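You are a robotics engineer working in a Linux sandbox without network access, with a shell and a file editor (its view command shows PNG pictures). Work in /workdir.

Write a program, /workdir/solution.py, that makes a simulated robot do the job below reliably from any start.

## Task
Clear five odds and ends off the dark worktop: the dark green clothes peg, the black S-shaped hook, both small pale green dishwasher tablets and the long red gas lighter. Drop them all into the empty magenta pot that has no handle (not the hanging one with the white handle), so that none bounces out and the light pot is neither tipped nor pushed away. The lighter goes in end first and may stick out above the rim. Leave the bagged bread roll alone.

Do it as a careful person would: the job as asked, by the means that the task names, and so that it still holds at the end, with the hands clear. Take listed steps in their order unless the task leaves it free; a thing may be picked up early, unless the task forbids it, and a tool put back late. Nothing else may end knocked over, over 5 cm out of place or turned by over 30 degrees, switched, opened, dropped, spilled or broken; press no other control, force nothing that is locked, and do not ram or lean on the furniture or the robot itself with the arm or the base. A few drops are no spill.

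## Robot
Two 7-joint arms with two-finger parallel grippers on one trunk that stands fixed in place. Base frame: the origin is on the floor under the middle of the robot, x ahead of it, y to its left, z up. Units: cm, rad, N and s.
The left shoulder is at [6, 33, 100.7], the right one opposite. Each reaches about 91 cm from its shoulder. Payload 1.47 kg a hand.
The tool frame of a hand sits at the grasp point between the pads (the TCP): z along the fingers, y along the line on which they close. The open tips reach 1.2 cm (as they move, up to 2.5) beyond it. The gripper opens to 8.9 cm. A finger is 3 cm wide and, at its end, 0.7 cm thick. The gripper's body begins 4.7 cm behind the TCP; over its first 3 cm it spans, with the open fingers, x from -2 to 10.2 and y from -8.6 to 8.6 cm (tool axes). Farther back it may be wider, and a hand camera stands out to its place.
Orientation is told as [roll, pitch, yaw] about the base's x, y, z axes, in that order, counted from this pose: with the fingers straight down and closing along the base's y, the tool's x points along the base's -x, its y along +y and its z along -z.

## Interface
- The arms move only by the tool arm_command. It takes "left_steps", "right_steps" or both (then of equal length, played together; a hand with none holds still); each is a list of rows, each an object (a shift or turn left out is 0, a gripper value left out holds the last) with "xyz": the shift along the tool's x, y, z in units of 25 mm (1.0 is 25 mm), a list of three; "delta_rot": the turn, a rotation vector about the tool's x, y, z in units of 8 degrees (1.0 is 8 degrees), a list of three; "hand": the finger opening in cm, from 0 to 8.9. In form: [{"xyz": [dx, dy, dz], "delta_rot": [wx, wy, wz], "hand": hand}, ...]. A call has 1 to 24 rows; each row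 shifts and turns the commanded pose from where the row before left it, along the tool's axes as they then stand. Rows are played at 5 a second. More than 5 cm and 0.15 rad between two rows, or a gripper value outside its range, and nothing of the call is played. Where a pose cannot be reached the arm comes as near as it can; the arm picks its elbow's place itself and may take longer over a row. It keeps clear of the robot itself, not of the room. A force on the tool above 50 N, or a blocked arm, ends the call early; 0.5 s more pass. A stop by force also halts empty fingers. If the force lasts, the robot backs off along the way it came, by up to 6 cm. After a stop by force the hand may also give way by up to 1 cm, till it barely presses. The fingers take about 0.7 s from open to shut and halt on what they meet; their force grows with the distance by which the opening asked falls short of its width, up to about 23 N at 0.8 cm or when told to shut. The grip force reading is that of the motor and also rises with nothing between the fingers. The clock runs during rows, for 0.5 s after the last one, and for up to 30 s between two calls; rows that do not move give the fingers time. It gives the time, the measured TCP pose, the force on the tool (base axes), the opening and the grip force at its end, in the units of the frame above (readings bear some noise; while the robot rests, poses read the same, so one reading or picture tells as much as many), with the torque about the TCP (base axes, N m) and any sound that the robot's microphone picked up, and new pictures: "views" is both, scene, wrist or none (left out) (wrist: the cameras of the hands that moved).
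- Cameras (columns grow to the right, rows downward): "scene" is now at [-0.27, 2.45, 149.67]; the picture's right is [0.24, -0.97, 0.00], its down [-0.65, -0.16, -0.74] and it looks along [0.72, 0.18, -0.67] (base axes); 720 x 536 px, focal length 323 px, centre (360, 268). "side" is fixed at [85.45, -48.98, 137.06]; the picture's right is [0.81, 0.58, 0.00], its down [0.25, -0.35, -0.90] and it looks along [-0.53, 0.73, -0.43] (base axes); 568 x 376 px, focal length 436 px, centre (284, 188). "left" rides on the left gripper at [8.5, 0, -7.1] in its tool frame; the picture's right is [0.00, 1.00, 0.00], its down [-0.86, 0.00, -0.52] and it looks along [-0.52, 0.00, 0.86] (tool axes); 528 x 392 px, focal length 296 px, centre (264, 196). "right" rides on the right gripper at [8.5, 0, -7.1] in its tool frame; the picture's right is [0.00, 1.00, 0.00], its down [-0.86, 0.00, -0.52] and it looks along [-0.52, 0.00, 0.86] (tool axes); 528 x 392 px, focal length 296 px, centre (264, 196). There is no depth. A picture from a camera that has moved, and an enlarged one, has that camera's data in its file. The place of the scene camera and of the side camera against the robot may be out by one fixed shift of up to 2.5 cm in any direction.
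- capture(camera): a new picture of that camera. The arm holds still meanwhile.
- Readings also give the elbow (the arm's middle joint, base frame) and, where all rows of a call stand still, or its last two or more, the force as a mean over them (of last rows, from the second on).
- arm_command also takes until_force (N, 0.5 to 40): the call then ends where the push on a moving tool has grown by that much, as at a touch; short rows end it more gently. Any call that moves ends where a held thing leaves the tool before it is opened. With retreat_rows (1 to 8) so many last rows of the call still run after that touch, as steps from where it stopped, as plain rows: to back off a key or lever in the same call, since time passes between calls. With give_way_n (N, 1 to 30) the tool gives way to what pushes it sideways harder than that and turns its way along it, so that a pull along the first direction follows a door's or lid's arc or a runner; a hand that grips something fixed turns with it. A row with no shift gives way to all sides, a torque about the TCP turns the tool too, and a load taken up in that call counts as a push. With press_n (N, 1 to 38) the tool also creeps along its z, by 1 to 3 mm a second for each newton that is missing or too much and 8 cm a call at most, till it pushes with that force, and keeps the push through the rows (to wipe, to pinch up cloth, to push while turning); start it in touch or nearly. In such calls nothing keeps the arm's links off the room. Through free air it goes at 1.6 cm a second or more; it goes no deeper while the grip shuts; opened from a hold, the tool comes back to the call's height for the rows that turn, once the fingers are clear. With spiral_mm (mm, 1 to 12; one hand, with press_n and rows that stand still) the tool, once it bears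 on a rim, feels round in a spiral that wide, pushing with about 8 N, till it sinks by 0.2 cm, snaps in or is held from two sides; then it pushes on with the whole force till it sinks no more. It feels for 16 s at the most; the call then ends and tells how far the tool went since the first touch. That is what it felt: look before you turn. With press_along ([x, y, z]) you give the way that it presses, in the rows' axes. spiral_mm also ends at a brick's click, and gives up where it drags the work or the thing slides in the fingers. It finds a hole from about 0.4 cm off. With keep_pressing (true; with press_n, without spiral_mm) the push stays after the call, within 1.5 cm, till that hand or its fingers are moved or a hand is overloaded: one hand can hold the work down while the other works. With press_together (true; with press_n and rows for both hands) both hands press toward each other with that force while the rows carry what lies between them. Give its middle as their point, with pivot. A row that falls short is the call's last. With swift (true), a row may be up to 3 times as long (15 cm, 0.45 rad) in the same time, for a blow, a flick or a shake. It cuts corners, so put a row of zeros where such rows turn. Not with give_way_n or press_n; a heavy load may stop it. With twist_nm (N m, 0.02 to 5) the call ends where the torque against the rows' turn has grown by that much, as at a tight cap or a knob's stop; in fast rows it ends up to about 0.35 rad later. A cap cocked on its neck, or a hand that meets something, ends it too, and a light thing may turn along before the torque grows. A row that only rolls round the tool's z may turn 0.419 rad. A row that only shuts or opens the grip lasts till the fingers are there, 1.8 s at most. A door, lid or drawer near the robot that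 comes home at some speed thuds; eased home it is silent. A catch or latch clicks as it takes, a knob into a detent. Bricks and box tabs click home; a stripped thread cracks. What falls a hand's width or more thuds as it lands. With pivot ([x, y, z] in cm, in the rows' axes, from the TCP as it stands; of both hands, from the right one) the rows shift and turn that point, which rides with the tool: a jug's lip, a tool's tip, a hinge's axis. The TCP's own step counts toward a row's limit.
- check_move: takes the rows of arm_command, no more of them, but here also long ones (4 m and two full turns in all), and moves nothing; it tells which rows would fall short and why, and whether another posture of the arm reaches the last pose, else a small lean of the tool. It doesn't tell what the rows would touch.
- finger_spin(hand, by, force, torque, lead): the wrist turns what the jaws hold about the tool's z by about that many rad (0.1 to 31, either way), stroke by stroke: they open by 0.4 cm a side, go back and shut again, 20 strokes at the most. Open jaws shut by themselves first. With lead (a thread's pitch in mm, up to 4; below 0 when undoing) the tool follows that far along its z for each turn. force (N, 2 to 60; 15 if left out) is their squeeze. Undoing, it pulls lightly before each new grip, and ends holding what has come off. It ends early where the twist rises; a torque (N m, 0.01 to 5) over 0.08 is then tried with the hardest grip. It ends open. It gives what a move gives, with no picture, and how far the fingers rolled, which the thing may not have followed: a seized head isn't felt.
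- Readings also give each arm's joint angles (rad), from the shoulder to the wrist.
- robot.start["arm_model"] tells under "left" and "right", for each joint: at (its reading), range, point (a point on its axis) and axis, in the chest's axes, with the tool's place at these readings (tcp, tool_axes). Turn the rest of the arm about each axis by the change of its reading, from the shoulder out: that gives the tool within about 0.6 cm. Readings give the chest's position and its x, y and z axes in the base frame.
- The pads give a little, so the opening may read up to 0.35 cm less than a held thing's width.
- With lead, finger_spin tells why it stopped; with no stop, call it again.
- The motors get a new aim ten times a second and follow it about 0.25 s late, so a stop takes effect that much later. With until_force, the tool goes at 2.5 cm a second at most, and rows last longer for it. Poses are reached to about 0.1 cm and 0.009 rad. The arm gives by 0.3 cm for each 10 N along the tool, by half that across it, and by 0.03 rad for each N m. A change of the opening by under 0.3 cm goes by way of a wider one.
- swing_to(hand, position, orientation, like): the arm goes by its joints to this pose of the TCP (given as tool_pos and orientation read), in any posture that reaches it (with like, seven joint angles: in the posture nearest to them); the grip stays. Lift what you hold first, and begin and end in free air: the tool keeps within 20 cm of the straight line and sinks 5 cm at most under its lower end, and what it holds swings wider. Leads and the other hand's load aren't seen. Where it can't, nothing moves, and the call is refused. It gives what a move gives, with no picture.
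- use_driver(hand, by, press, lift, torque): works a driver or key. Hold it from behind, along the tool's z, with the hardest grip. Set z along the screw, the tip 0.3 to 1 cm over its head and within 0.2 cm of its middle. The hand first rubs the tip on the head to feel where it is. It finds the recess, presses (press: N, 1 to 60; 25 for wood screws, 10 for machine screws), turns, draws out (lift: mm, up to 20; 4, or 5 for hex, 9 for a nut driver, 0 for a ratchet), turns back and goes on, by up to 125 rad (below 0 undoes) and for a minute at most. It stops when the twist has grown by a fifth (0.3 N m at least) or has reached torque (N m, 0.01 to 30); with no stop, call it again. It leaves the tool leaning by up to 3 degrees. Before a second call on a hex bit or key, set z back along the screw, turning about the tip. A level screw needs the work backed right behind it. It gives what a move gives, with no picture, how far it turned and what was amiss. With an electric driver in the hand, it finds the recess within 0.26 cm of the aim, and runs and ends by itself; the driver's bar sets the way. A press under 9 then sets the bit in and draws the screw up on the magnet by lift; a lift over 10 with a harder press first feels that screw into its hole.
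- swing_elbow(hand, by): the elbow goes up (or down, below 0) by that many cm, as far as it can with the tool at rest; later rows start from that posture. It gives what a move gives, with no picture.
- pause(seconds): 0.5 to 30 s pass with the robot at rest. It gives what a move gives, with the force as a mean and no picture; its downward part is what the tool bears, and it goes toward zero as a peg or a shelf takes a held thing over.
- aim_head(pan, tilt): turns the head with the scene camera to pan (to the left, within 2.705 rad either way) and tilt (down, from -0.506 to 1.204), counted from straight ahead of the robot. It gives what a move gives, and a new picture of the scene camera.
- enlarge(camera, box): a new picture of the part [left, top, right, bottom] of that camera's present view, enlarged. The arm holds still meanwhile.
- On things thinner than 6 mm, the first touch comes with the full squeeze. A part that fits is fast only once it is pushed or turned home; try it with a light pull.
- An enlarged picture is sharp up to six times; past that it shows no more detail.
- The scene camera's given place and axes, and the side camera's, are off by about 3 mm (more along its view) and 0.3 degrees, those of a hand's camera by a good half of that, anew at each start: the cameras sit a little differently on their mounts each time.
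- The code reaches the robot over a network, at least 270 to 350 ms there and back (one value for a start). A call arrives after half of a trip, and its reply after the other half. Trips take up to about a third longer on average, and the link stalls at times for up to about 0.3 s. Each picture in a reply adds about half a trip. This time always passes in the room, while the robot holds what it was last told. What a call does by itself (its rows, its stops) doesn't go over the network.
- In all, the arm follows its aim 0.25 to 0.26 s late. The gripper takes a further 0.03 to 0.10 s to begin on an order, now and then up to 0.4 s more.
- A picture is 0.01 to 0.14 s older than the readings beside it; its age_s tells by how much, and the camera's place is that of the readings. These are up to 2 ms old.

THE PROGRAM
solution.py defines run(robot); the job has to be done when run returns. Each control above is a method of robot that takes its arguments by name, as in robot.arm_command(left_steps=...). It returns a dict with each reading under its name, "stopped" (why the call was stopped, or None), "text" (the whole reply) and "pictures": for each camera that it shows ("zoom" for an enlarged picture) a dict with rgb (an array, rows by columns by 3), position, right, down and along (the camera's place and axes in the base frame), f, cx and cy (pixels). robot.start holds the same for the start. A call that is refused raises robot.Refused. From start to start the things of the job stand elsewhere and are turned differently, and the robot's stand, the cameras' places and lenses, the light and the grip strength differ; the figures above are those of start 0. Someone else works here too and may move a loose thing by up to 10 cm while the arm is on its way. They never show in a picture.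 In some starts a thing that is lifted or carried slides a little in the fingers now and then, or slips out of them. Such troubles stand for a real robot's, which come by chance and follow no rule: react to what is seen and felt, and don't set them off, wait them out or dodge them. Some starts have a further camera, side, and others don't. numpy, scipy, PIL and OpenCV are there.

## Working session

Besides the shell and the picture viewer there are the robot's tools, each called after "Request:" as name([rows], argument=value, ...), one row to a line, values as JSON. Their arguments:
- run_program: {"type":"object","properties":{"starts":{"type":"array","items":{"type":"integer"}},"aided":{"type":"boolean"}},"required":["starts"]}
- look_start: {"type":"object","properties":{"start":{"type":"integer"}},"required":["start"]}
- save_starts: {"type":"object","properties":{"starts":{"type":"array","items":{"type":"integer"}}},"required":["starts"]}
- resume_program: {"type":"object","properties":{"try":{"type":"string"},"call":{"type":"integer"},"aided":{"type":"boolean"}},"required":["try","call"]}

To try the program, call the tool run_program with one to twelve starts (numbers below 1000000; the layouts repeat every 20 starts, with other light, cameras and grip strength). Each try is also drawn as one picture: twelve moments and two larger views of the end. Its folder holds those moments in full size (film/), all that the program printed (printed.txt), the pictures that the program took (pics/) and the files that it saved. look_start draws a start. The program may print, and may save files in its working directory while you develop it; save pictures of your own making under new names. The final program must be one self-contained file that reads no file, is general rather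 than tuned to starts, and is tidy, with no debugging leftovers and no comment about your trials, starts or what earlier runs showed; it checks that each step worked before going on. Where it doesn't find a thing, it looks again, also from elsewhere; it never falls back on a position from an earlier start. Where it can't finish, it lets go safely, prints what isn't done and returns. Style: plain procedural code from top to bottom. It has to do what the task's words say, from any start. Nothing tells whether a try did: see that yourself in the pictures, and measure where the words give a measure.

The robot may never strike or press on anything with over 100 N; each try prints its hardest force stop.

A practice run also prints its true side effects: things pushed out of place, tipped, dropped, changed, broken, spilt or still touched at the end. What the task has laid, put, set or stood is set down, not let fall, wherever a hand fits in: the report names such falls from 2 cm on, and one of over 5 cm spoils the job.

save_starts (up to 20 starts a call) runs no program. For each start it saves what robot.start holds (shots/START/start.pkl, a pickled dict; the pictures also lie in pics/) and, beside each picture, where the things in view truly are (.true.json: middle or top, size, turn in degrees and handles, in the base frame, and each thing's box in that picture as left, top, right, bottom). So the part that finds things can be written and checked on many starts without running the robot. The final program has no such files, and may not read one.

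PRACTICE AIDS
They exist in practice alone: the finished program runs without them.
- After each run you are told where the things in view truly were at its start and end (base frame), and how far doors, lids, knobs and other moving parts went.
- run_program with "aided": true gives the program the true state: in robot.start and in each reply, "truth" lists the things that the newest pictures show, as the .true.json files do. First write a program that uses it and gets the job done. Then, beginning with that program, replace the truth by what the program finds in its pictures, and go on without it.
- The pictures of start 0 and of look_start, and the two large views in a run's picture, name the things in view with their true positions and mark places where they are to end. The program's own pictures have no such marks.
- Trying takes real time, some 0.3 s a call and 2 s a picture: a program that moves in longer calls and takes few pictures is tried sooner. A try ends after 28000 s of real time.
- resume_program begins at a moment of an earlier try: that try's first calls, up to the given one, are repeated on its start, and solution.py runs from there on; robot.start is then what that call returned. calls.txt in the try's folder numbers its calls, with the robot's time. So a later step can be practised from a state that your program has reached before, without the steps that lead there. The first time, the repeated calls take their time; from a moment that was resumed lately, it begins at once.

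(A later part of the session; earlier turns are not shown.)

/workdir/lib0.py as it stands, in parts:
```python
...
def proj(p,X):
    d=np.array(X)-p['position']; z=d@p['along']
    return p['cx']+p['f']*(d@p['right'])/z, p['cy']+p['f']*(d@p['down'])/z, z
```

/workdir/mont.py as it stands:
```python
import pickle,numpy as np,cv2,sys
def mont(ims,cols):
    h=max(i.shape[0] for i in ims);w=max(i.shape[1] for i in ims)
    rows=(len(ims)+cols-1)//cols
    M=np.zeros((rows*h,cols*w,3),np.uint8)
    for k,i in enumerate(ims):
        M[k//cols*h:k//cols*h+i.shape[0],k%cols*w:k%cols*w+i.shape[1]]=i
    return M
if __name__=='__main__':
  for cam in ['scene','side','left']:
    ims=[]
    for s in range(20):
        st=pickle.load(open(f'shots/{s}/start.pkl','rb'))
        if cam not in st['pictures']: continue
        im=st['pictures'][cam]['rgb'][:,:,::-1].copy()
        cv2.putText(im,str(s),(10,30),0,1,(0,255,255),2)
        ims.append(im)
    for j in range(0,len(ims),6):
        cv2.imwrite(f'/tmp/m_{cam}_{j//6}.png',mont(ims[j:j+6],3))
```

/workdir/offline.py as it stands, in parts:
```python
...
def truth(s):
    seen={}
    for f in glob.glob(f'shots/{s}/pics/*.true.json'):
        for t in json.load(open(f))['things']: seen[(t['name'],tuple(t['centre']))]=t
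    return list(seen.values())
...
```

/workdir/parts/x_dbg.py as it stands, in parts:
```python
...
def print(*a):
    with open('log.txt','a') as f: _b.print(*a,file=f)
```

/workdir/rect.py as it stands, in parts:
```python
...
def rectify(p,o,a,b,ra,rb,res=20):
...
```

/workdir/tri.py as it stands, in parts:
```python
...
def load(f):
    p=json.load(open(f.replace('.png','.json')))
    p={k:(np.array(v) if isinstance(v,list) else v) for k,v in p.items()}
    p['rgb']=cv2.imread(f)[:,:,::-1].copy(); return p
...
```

```bash
cd /workdir && cat > hookfit.py <<'EOF'
from rect import *
from scipy.optimize import least_squares
from scipy.ndimage import map_coordinates
from scipy.interpolate import splprep,splev
import glob
np.set_printoptions(precision=2,suppress=True,linewidth=170)
V=[(load('runs/008_start1/pics/%s.png'%n),[58.9,0.2]) for n in ('036_right','043_right','010_right','014_right')]
V+=[(load('runs/002_start0/pics/011_zoom.png'),[48.9,5.2]),(load('runs/003_start0/pics/036_zoom.png'),[48.9,5.2]),(load('runs/002_start0/pics/009_zoom.png'),[48.9,5.2]),(load('runs/002_start0/pics/010_zoom.png'),[48.9,5.2])]
if __name__=='__main__':
  ims=[rectify(p,[*o,86.9],[0,1,0],[-1,0,0],(-5,5),(-4,4),48) for p,o in V]
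  cv2.imwrite('/tmp/a.png',mont(ims,4))
  for p,o in V: print(p['position']-[*o,86.5])
EOF
python3 hookfit.py
```

```text
[-0.06 -3.56 19.99]
[ 0.03  1.75 13.91]
[ 7.74 -7.74 35.47]
[11.71  2.39 35.51]
[-21.66  10.7   39.85]
[-9.42  5.44 48.34]
[ 36.55 -54.18  50.56]
[-49.17  -2.75  63.17]
```

View /tmp/a.png

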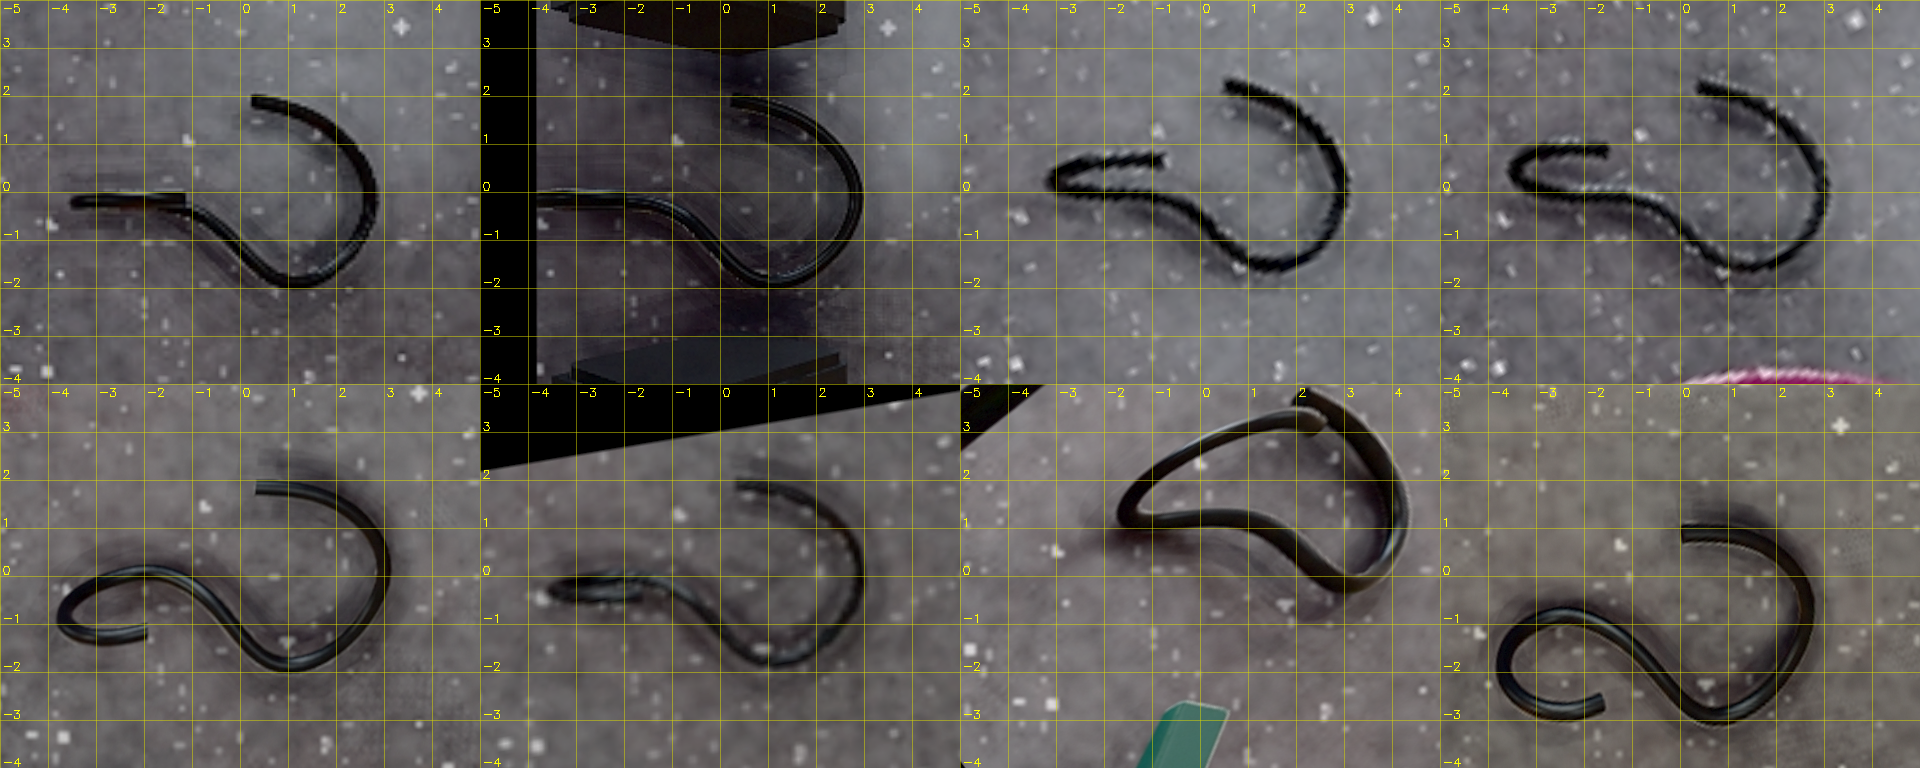

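```bash
cd /workdir && cat > hookfit2.py <<'EOF'
from hookfit import *
# hook frame: x = base +y (towards big loop), y = base -x
def tobase(P,o): return np.stack([o[0]-P[:,1],o[1]+P[:,0],86.5+P[:,2]],1)
P0=np.array([(0.25,1.9,.2),(1.5,1.6,.3),(2.5,.7,.5),(2.7,-.4,.7),(2.1,-1.5,.8),(1,-1.9,.8),(0,-1.2,.6),(-1,-.35,.3),(-2.2,-.15,.2),(-3.2,-.15,.7),(-3.4,-.15,1.5),(-2.7,-.15,2.2),(-1.5,-.15,2.3)])
D=[]
for p,o in V:
    v=cv2.GaussianBlur(p['rgb'].max(2).astype('f4'),(0,0),0.8)
    u,w,z=proj(p,tobase(P0,o));s=p['f']/z.mean()
    k=int(s*.9)|1
    bh=1-v/np.maximum(cv2.morphologyEx(cv2.medianBlur(v.astype('u1'),(int(s*.3)|1)).astype('f4'),cv2.MORPH_CLOSE,np.ones((k,k))),1)
    bh=np.clip(bh,0,.5)
    D.append((bh,s))
def curve(P,n=60):
    t,_=splprep(P.T,s=0,u=np.linspace(0,1,len(P)));return np.array(splev(np.linspace(0,1,n),t)).T
x=np.r_[P0.ravel(),np.zeros(2*len(V))];x[-4:]=[-1.1,1.2,-.8,-.2];x[-12:-8]=[-.2,.1,-.2,.1]
x[-4:]=[-1.0,1.3,1.0,-.2]
ends=[((.25,1.9),(-1.15,-.15)),None,((.5,2.25),(-.75,.68)),((.35,2.2),(-1.5,.85)),((.35,1.85),(-1.95,-1.15)),None,((2,3.6),(2.55,3.15)),((0,.88),(-1.6,-2.65))]
for sig in (.35,.2,.12):
    B=[cv2.GaussianBlur(bh,(0,0),sig*s) for bh,s in D];B=[b/np.percentile(b,99.5) for b in B]
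    def res(x):
        P=x[:39].reshape(-1,3);off=x[39:].reshape(-1,2);C=curve(P);r=[]
        for (p,o),b,f,e in zip(V,B,off,ends):
            X=tobase(C,np.array(o)+f);u,w,_=proj(p,X)
            r.append(1.5-np.minimum(map_coordinates(b,[w-.5,u-.5],order=1,mode='nearest'),1.4))
            if e:
                for i,q in zip((0,-1),e):
                    d=X[i]-p['position'];Y=p['position']+d*(86.9-p['position'][2])/d[2]
                    r.append(6*np.array([Y[1]-o[1]-q[0],o[0]-Y[0]-q[1]]))
        L=np.linalg.norm(np.diff(P,axis=0),axis=1)
        r+= [2*(L-L.mean()),5*off[:2].ravel(),[10*(C[:,2].min()-.16)],.5*np.diff(P,3,axis=0).ravel()]
        return np.concatenate(r)
    x=least_squares(res,x,diff_step=None,x_scale=1,jac='3-point',max_nfev=60).x
P=x[:39].reshape(-1,3);off=x[39:].reshape(-1,2);print(P.round(2).tolist(),off)
ims=[]
for (p,o),f in zip(V,off):
    im=rectify(p,[*o,86.9],[0,1,0],[-1,0,0],(-5,5),(-4,4),32)
    for X in tobase(curve(P),np.array(o)+f):
        d=X-p['position'];Y=p['position']+d*(86.9-p['position'][2])/d[2]
        cv2.circle(im,(int((Y[1]-o[1]+5)*32),int((4-(o[0]-Y[0]))*32)),1,(0,0,255),-1)
    ims.append(im)
Z=lambda n:load('runs/002_start0/pics/%03d_zoom.png'%n)
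L=lambda d,n:load('runs/%s/pics/%s.png'%(d,n))
a=np.radians(146);ex=[np.cos(a),np.sin(a),0];ey=[-np.sin(a),np.cos(a),0]
ims2=[rectify(Z(13),[49.1,-3,86.5],ex,[0,0,1],(-4,4),(-1,21),32),rectify(Z(12),[49.1,-3,86.5],ey,[0,0,1],(-4,4),(-1,21),32)]
for s,n,c,yaw in (('009_start28','003_left',(69.8,-11),-78),('009_start31','003_left',(61.1,-12.2),75),('009_start38','003_left',(64.4,12.8),97)):
    a=np.radians(yaw);ims2.append(rectify(L(s,n),[*c,86.5],[np.cos(a),np.sin(a),0],[0,0,1],(-4,4),(-1,21),32))
cv2.imwrite('/tmp/a.png',np.concatenate([mont(ims,4),mont(ims2,5)]))
EOF
ls runs/009_start28/pics | grep png; python3 hookfit2.py
```

```text
000_left.png
000_right.png
000_scene.png
000_side.png
004_left.png
005_right.png
007_right.png
008_right.png
009_right.png
[[0.29, 1.79, 0.77], [1.46, 1.49, 0.36], [2.19, 0.99, 0.22], [2.73, 0.02, 0.15], [2.3, -1.29, 0.31], [0.88, -1.87, 0.79], [-0.32, -0.94, 0.81], [-1.29, -0.5, 0.48], [-1.87, -0.36, 0.16], [-2.7, -0.31, 0.32], [-3.24, -0.22, 1.07], [-3.08, -0.21, 2.28], [-1.44, -0.18, 2.68]] [[-0.02 -0.03]
 [-0.03  0.04]
 [-0.29  0.2 ]
 [-0.22  0.15]
 [-0.26  0.19]
 [-0.18  0.12]
 [-1.55  1.33]
 [ 0.61 -0.27]]Traceback (most recent call last):
  File "/workdir/hookfit2.py", line 46, in <module>
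    a=np.radians(yaw);ims2.append(rectify(L(s,n),[*c,86.5],[np.cos(a),np.sin(a),0],[0,0,1],(-4,4),(-1,21),32))
                                          ~^^^^^
  File "/workdir/hookfit2.py", line 42, in <lambda>
    L=lambda d,n:load('runs/%s/pics/%s.png'%(d,n))
                 ~~~~^^^^^^^^^^^^^^^^^^^^^^^^^^^^^
  File "/workdir/tri.py", line 3, in load
    p=json.load(open(f.replace('.png','.json')))
                ~~~~^^^^^^^^^^^^^^^^^^^^^^^^^^^
FileNotFoundError: [Errno 2] No such file or directory: 'runs/009_start28/pics/003_left.json'
```

View /tmp/a.png

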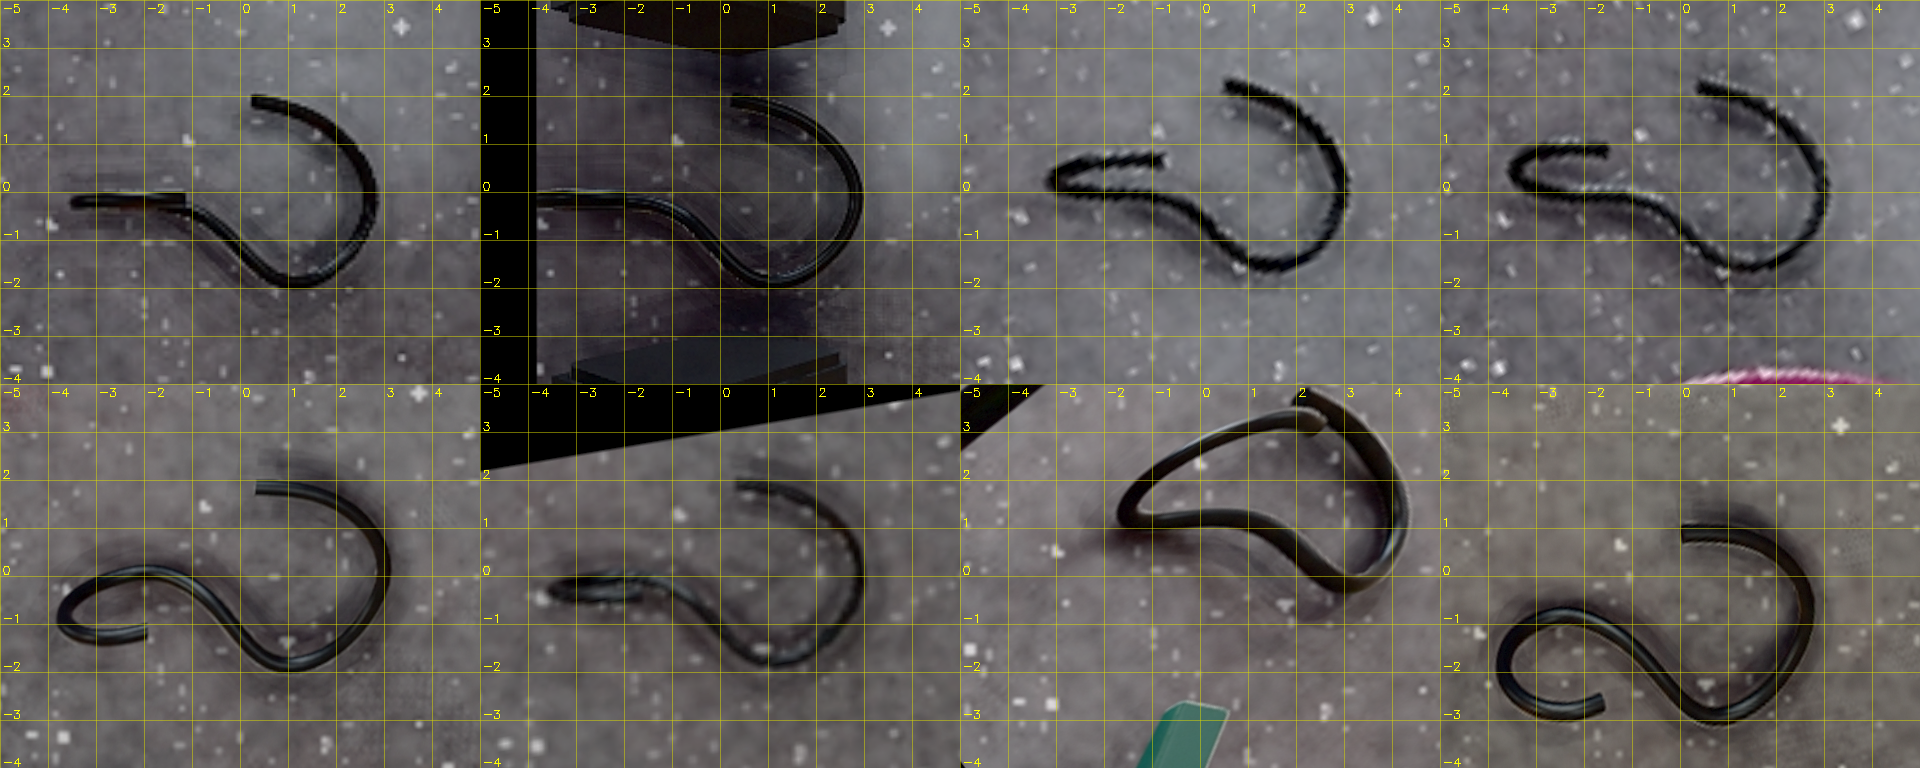

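```bash
cd /workdir && sed -i "s/003_left/004_left/g" hookfit2.py && python3 hookfit2.py >/dev/null
```

```text
(no output)
```

View /tmp/a.png

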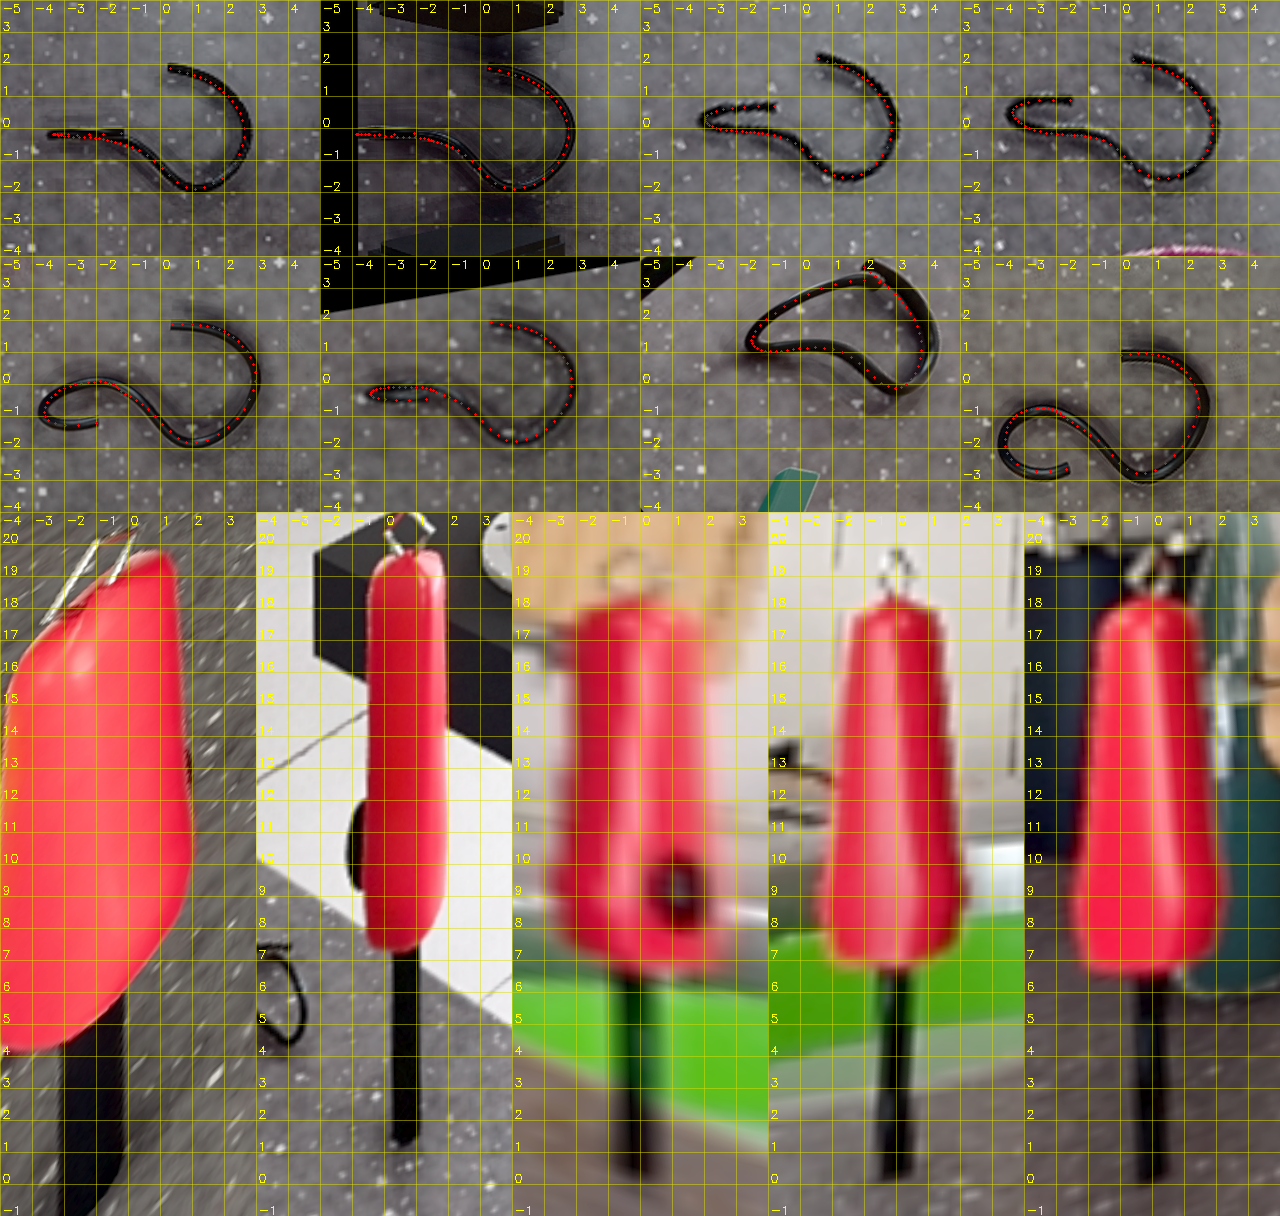

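```bash
cd /workdir && python3 -c "
from mont import *
import cv2,glob
ims=[]
for s in (20,25,28,33,36):
  fs=sorted(glob.glob('runs/009_start%d/pics/*_right.png'%s))[-3:]+glob.glob('runs/009_start%d/pics/004_left.png'%s)
  for f in fs:
    im=cv2.resize(cv2.imread(f),None,fx=.85,fy=.85,interpolation=cv2.INTER_AREA);cv2.putText(im,str(s)+f[-14:-10],(5,20),0,.6,(0,255,255),2);ims.append(im)
cv2.imwrite('/tmp/a.png',mont(ims,4))
"
```

```text
(no output)
```

View /tmp/a.png

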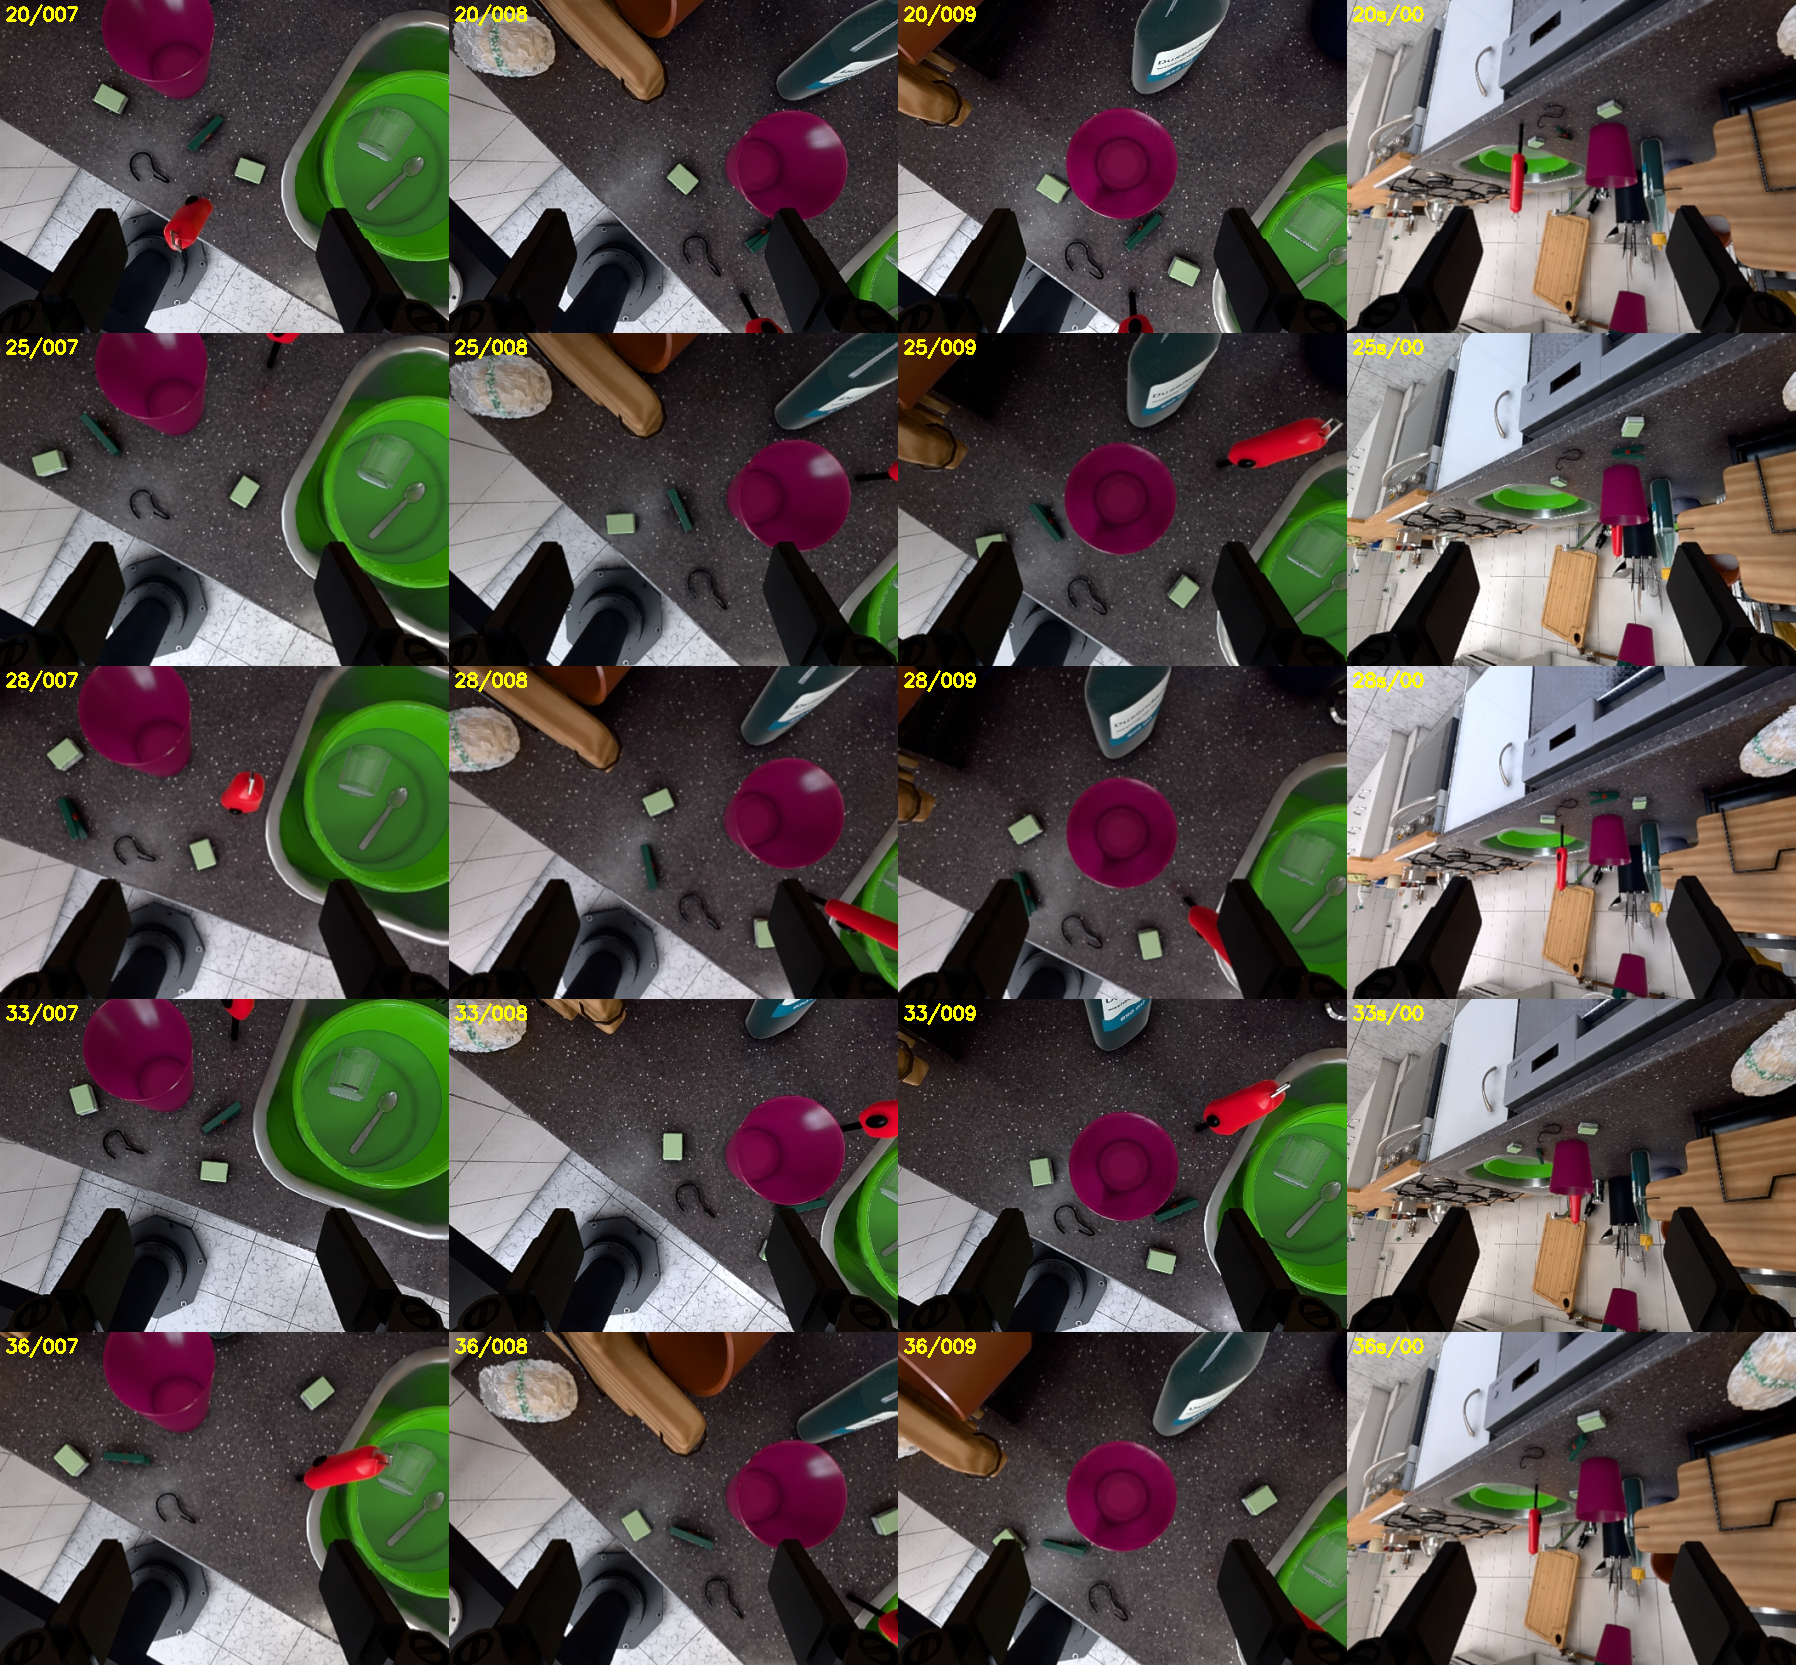

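```bash
cd /workdir && cat > stats.py <<'EOF'
from rect import *
import offline,glob
np.set_printoptions(precision=2,suppress=True,linewidth=170)
S={}
def samp(p,X,name):
    u,v,z=proj(p,np.array(X,float))
    if 3<u<524 and 3<v<235:
        hsv=cv2.cvtColor(cv2.GaussianBlur(p['rgb'],(0,0),.7).astype('f4')/255,cv2.COLOR_RGB2HSV)
        h=hsv[int(v),int(u)].copy()
        if name=='lighter' and h[0]<100:h[0]+=360
        S.setdefault(name,[]).append(h)
for d in sorted(glob.glob('runs/009*'))+sorted(glob.glob('shots/*')):
    s=int(d.split('start')[-1].split('/')[-1])%20;T=offline.truth(s)
    for f in glob.glob(d+'/pics/*.png'):
        if 'left' not in f and 'right' not in f: continue
        p=load(f)
        for t in T:
            c=np.array(t['centre']);n=t['name'];a=np.radians(t.get('yaw',0));e=np.array([np.cos(a),np.sin(a),0])
            if n=='magenta pot': 
                for dz in (-3,0,3):samp(p,c+[0,0,dz],'pot')
            if n=='green peg':
                for k in (-1.5,1.7): samp(p,c+k*e+[0,0,.8],'peg')
            if n=='dishwasher tablet': samp(p,c+[0,0,.7],'tablet')
            if n=='red gas lighter':
                for dz in (2,6):samp(p,c+[0,0,dz],'lighter')
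            if n=='black S-hook':
                samp(p,c+[0,1,-.9],'top');samp(p,c+[27.7,7.2,3],'bottle');samp(p,c+[10,-30,-5],'basin')
for k,v in S.items():
    v=np.array(v);print(k,len(v))
    for i in range(3): print('   ',np.percentile(v[:,i],[1,5,15,50,85,95,99]))
EOF
python3 stats.py
```

```text
peg 138
    [ 38.85 130.6  162.09 165.84 170.   178.8  353.79]
    [0.17 0.32 0.55 0.71 0.84 0.91 0.94]
    [0.12 0.14 0.18 0.22 0.25 0.28 0.85]
pot 135
    [325.29 326.33 327.34 329.66 331.33 332.31 333.03]
    [0.88 0.89 0.9  0.95 0.99 1.   1.  ]
    [0.24 0.26 0.33 0.39 0.42 0.45 0.46]
tablet 151
    [ 82.59  84.97  89.21  94.29 101.99 106.37 108.02]
    [0.19 0.2  0.21 0.23 0.25 0.26 0.29]
    [0.51 0.53 0.6  0.66 0.71 0.75 0.8 ]
top 90
    [  0.     0.     0.   315.   346.95 352.02 353.33]
    [0.03 0.04 0.06 0.12 0.17 0.19 0.23]
    [0.14 0.15 0.16 0.19 0.27 0.34 0.38]
lighter 37
    [349.67 350.06 350.85 352.54 354.25 354.82 356.75]
    [0.48 0.62 0.82 0.96 0.99 1.   1.  ]
    [0.54 0.59 0.65 0.8  0.9  0.97 0.99]
basin 56
    [ 11.47  16.61  95.78 101.   106.03 109.51 334.5 ]
    [0.04 0.06 0.1  0.7  0.78 0.8  0.81]
    [0.24 0.31 0.35 0.49 0.56 0.6  0.63]
bottle 29
    [ 76.56 160.29 181.2  190.   192.   193.89 293.03]
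    [0.01 0.02 0.04 0.63 0.7  0.73 0.93]
    [0.14 0.15 0.17 0.19 0.72 0.82 0.9 ]
```

```bash
cd /workdir && cat > hookrest.py <<'EOF'
import numpy as np
from scipy.spatial import ConvexHull
from scipy.interpolate import splprep,splev
from scipy.spatial.transform import Rotation as R
np.set_printoptions(precision=2,suppress=True,linewidth=170)
P=np.array([[0.29, 1.79, 0.77], [1.46, 1.49, 0.36], [2.19, 0.99, 0.22], [2.73, 0.02, 0.15], [2.3, -1.29, 0.31], [0.88, -1.87, 0.79], [-0.32, -0.94, 0.81], [-1.29, -0.5, 0.48], [-1.87, -0.36, 0.16], [-2.7, -0.31, 0.32], [-3.24, -0.22, 1.07], [-3.08, -0.21, 2.28], [-1.44, -0.18, 2.68]])
t,_=splprep(P.T,s=0.01,u=np.linspace(0,1,len(P)));C=np.array(splev(np.linspace(0,1,400),t)).T
L=np.r_[0,np.cumsum(np.linalg.norm(np.diff(C,axis=0),axis=1))];Q=np.stack([np.interp(np.linspace(0,L[-1],17),L,c) for c in C.T],1)
print(L[-1],Q.round(1).tolist())
C=np.stack([np.interp(np.linspace(0,L[-1],100),L,c) for c in C.T],1);g=C.mean(0);print(g)
H=ConvexHull(C)
for s,e in zip(H.simplices,H.equations):
    d=-(e[:3]@g+e[3]);q=g+d*e[:3];w=np.linalg.lstsq(np.r_[C[s].T,[[1,1,1]]],np.r_[q,1],rcond=None)[0]
    if (w>-.02).all():
        r=R.align_vectors([[0,0,-1]],[e[:3]])[0];X=r.apply(C)
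        print('down',e[:3],'h',round(d,2),w,'rot',r.as_rotvec(),'z0',.16-X[:,2].min(),'ext',np.ptp(X,axis=0))
EOF
python3 hookrest.py
```

```text
14.570524830738856 [[0.3, 1.8, 0.8], [1.1, 1.6, 0.5], [1.9, 1.2, 0.3], [2.5, 0.6, 0.2], [2.7, -0.3, 0.2], [2.4, -1.1, 0.3], [1.8, -1.7, 0.5], [0.9, -1.8, 0.8], [0.1, -1.4, 0.9], [-0.6, -0.8, 0.8], [-1.3, -0.5, 0.4], [-2.2, -0.4, 0.2], [-3.0, -0.3, 0.5], [-3.3, -0.2, 1.4], [-3.1, -0.2, 2.2], [-2.3, -0.2, 2.7], [-1.4, -0.2, 2.7]]
[-0.18 -0.28  0.85]
down [-0.1  -0.84  0.53] h 1.15 [0.21 0.65 0.13] rot [ 2.12 -0.26  0.  ] z0 2.0115128687679276 ext [6.07 2.35 3.07]
down [-0.06 -0.81  0.58] h 1.14 [0.32 0.62 0.06] rot [ 2.19 -0.16  0.  ] z0 2.0351129001772077 ext [6.08 2.27 2.97]
down [ 0.52 -0.02  0.86] h 0.92 [0.06 0.35 0.58] rot [0.09 2.6  0.  ] z0 1.710794445425066 ext [6.06 3.58 2.67]
down [ 0.52 -0.04  0.86] h 0.92 [0.08 0.34 0.58] rot [0.2  2.59 0.  ] z0 1.7175503147088633 ext [6.01 3.49 2.66]
down [-0.4   0.88  0.26] h 1.61 [0.3  0.04 0.67] rot [-1.67 -0.77  0.  ] z0 1.8146310119730111 ext [5.61 2.67 3.72]
down [ 0.   -0.05 -1.  ] h 0.69 [0.61 0.15 0.23] rot [0.05 0.   0.  ] z0 0.025750137315753124 ext [6.04 3.63 2.59]
```

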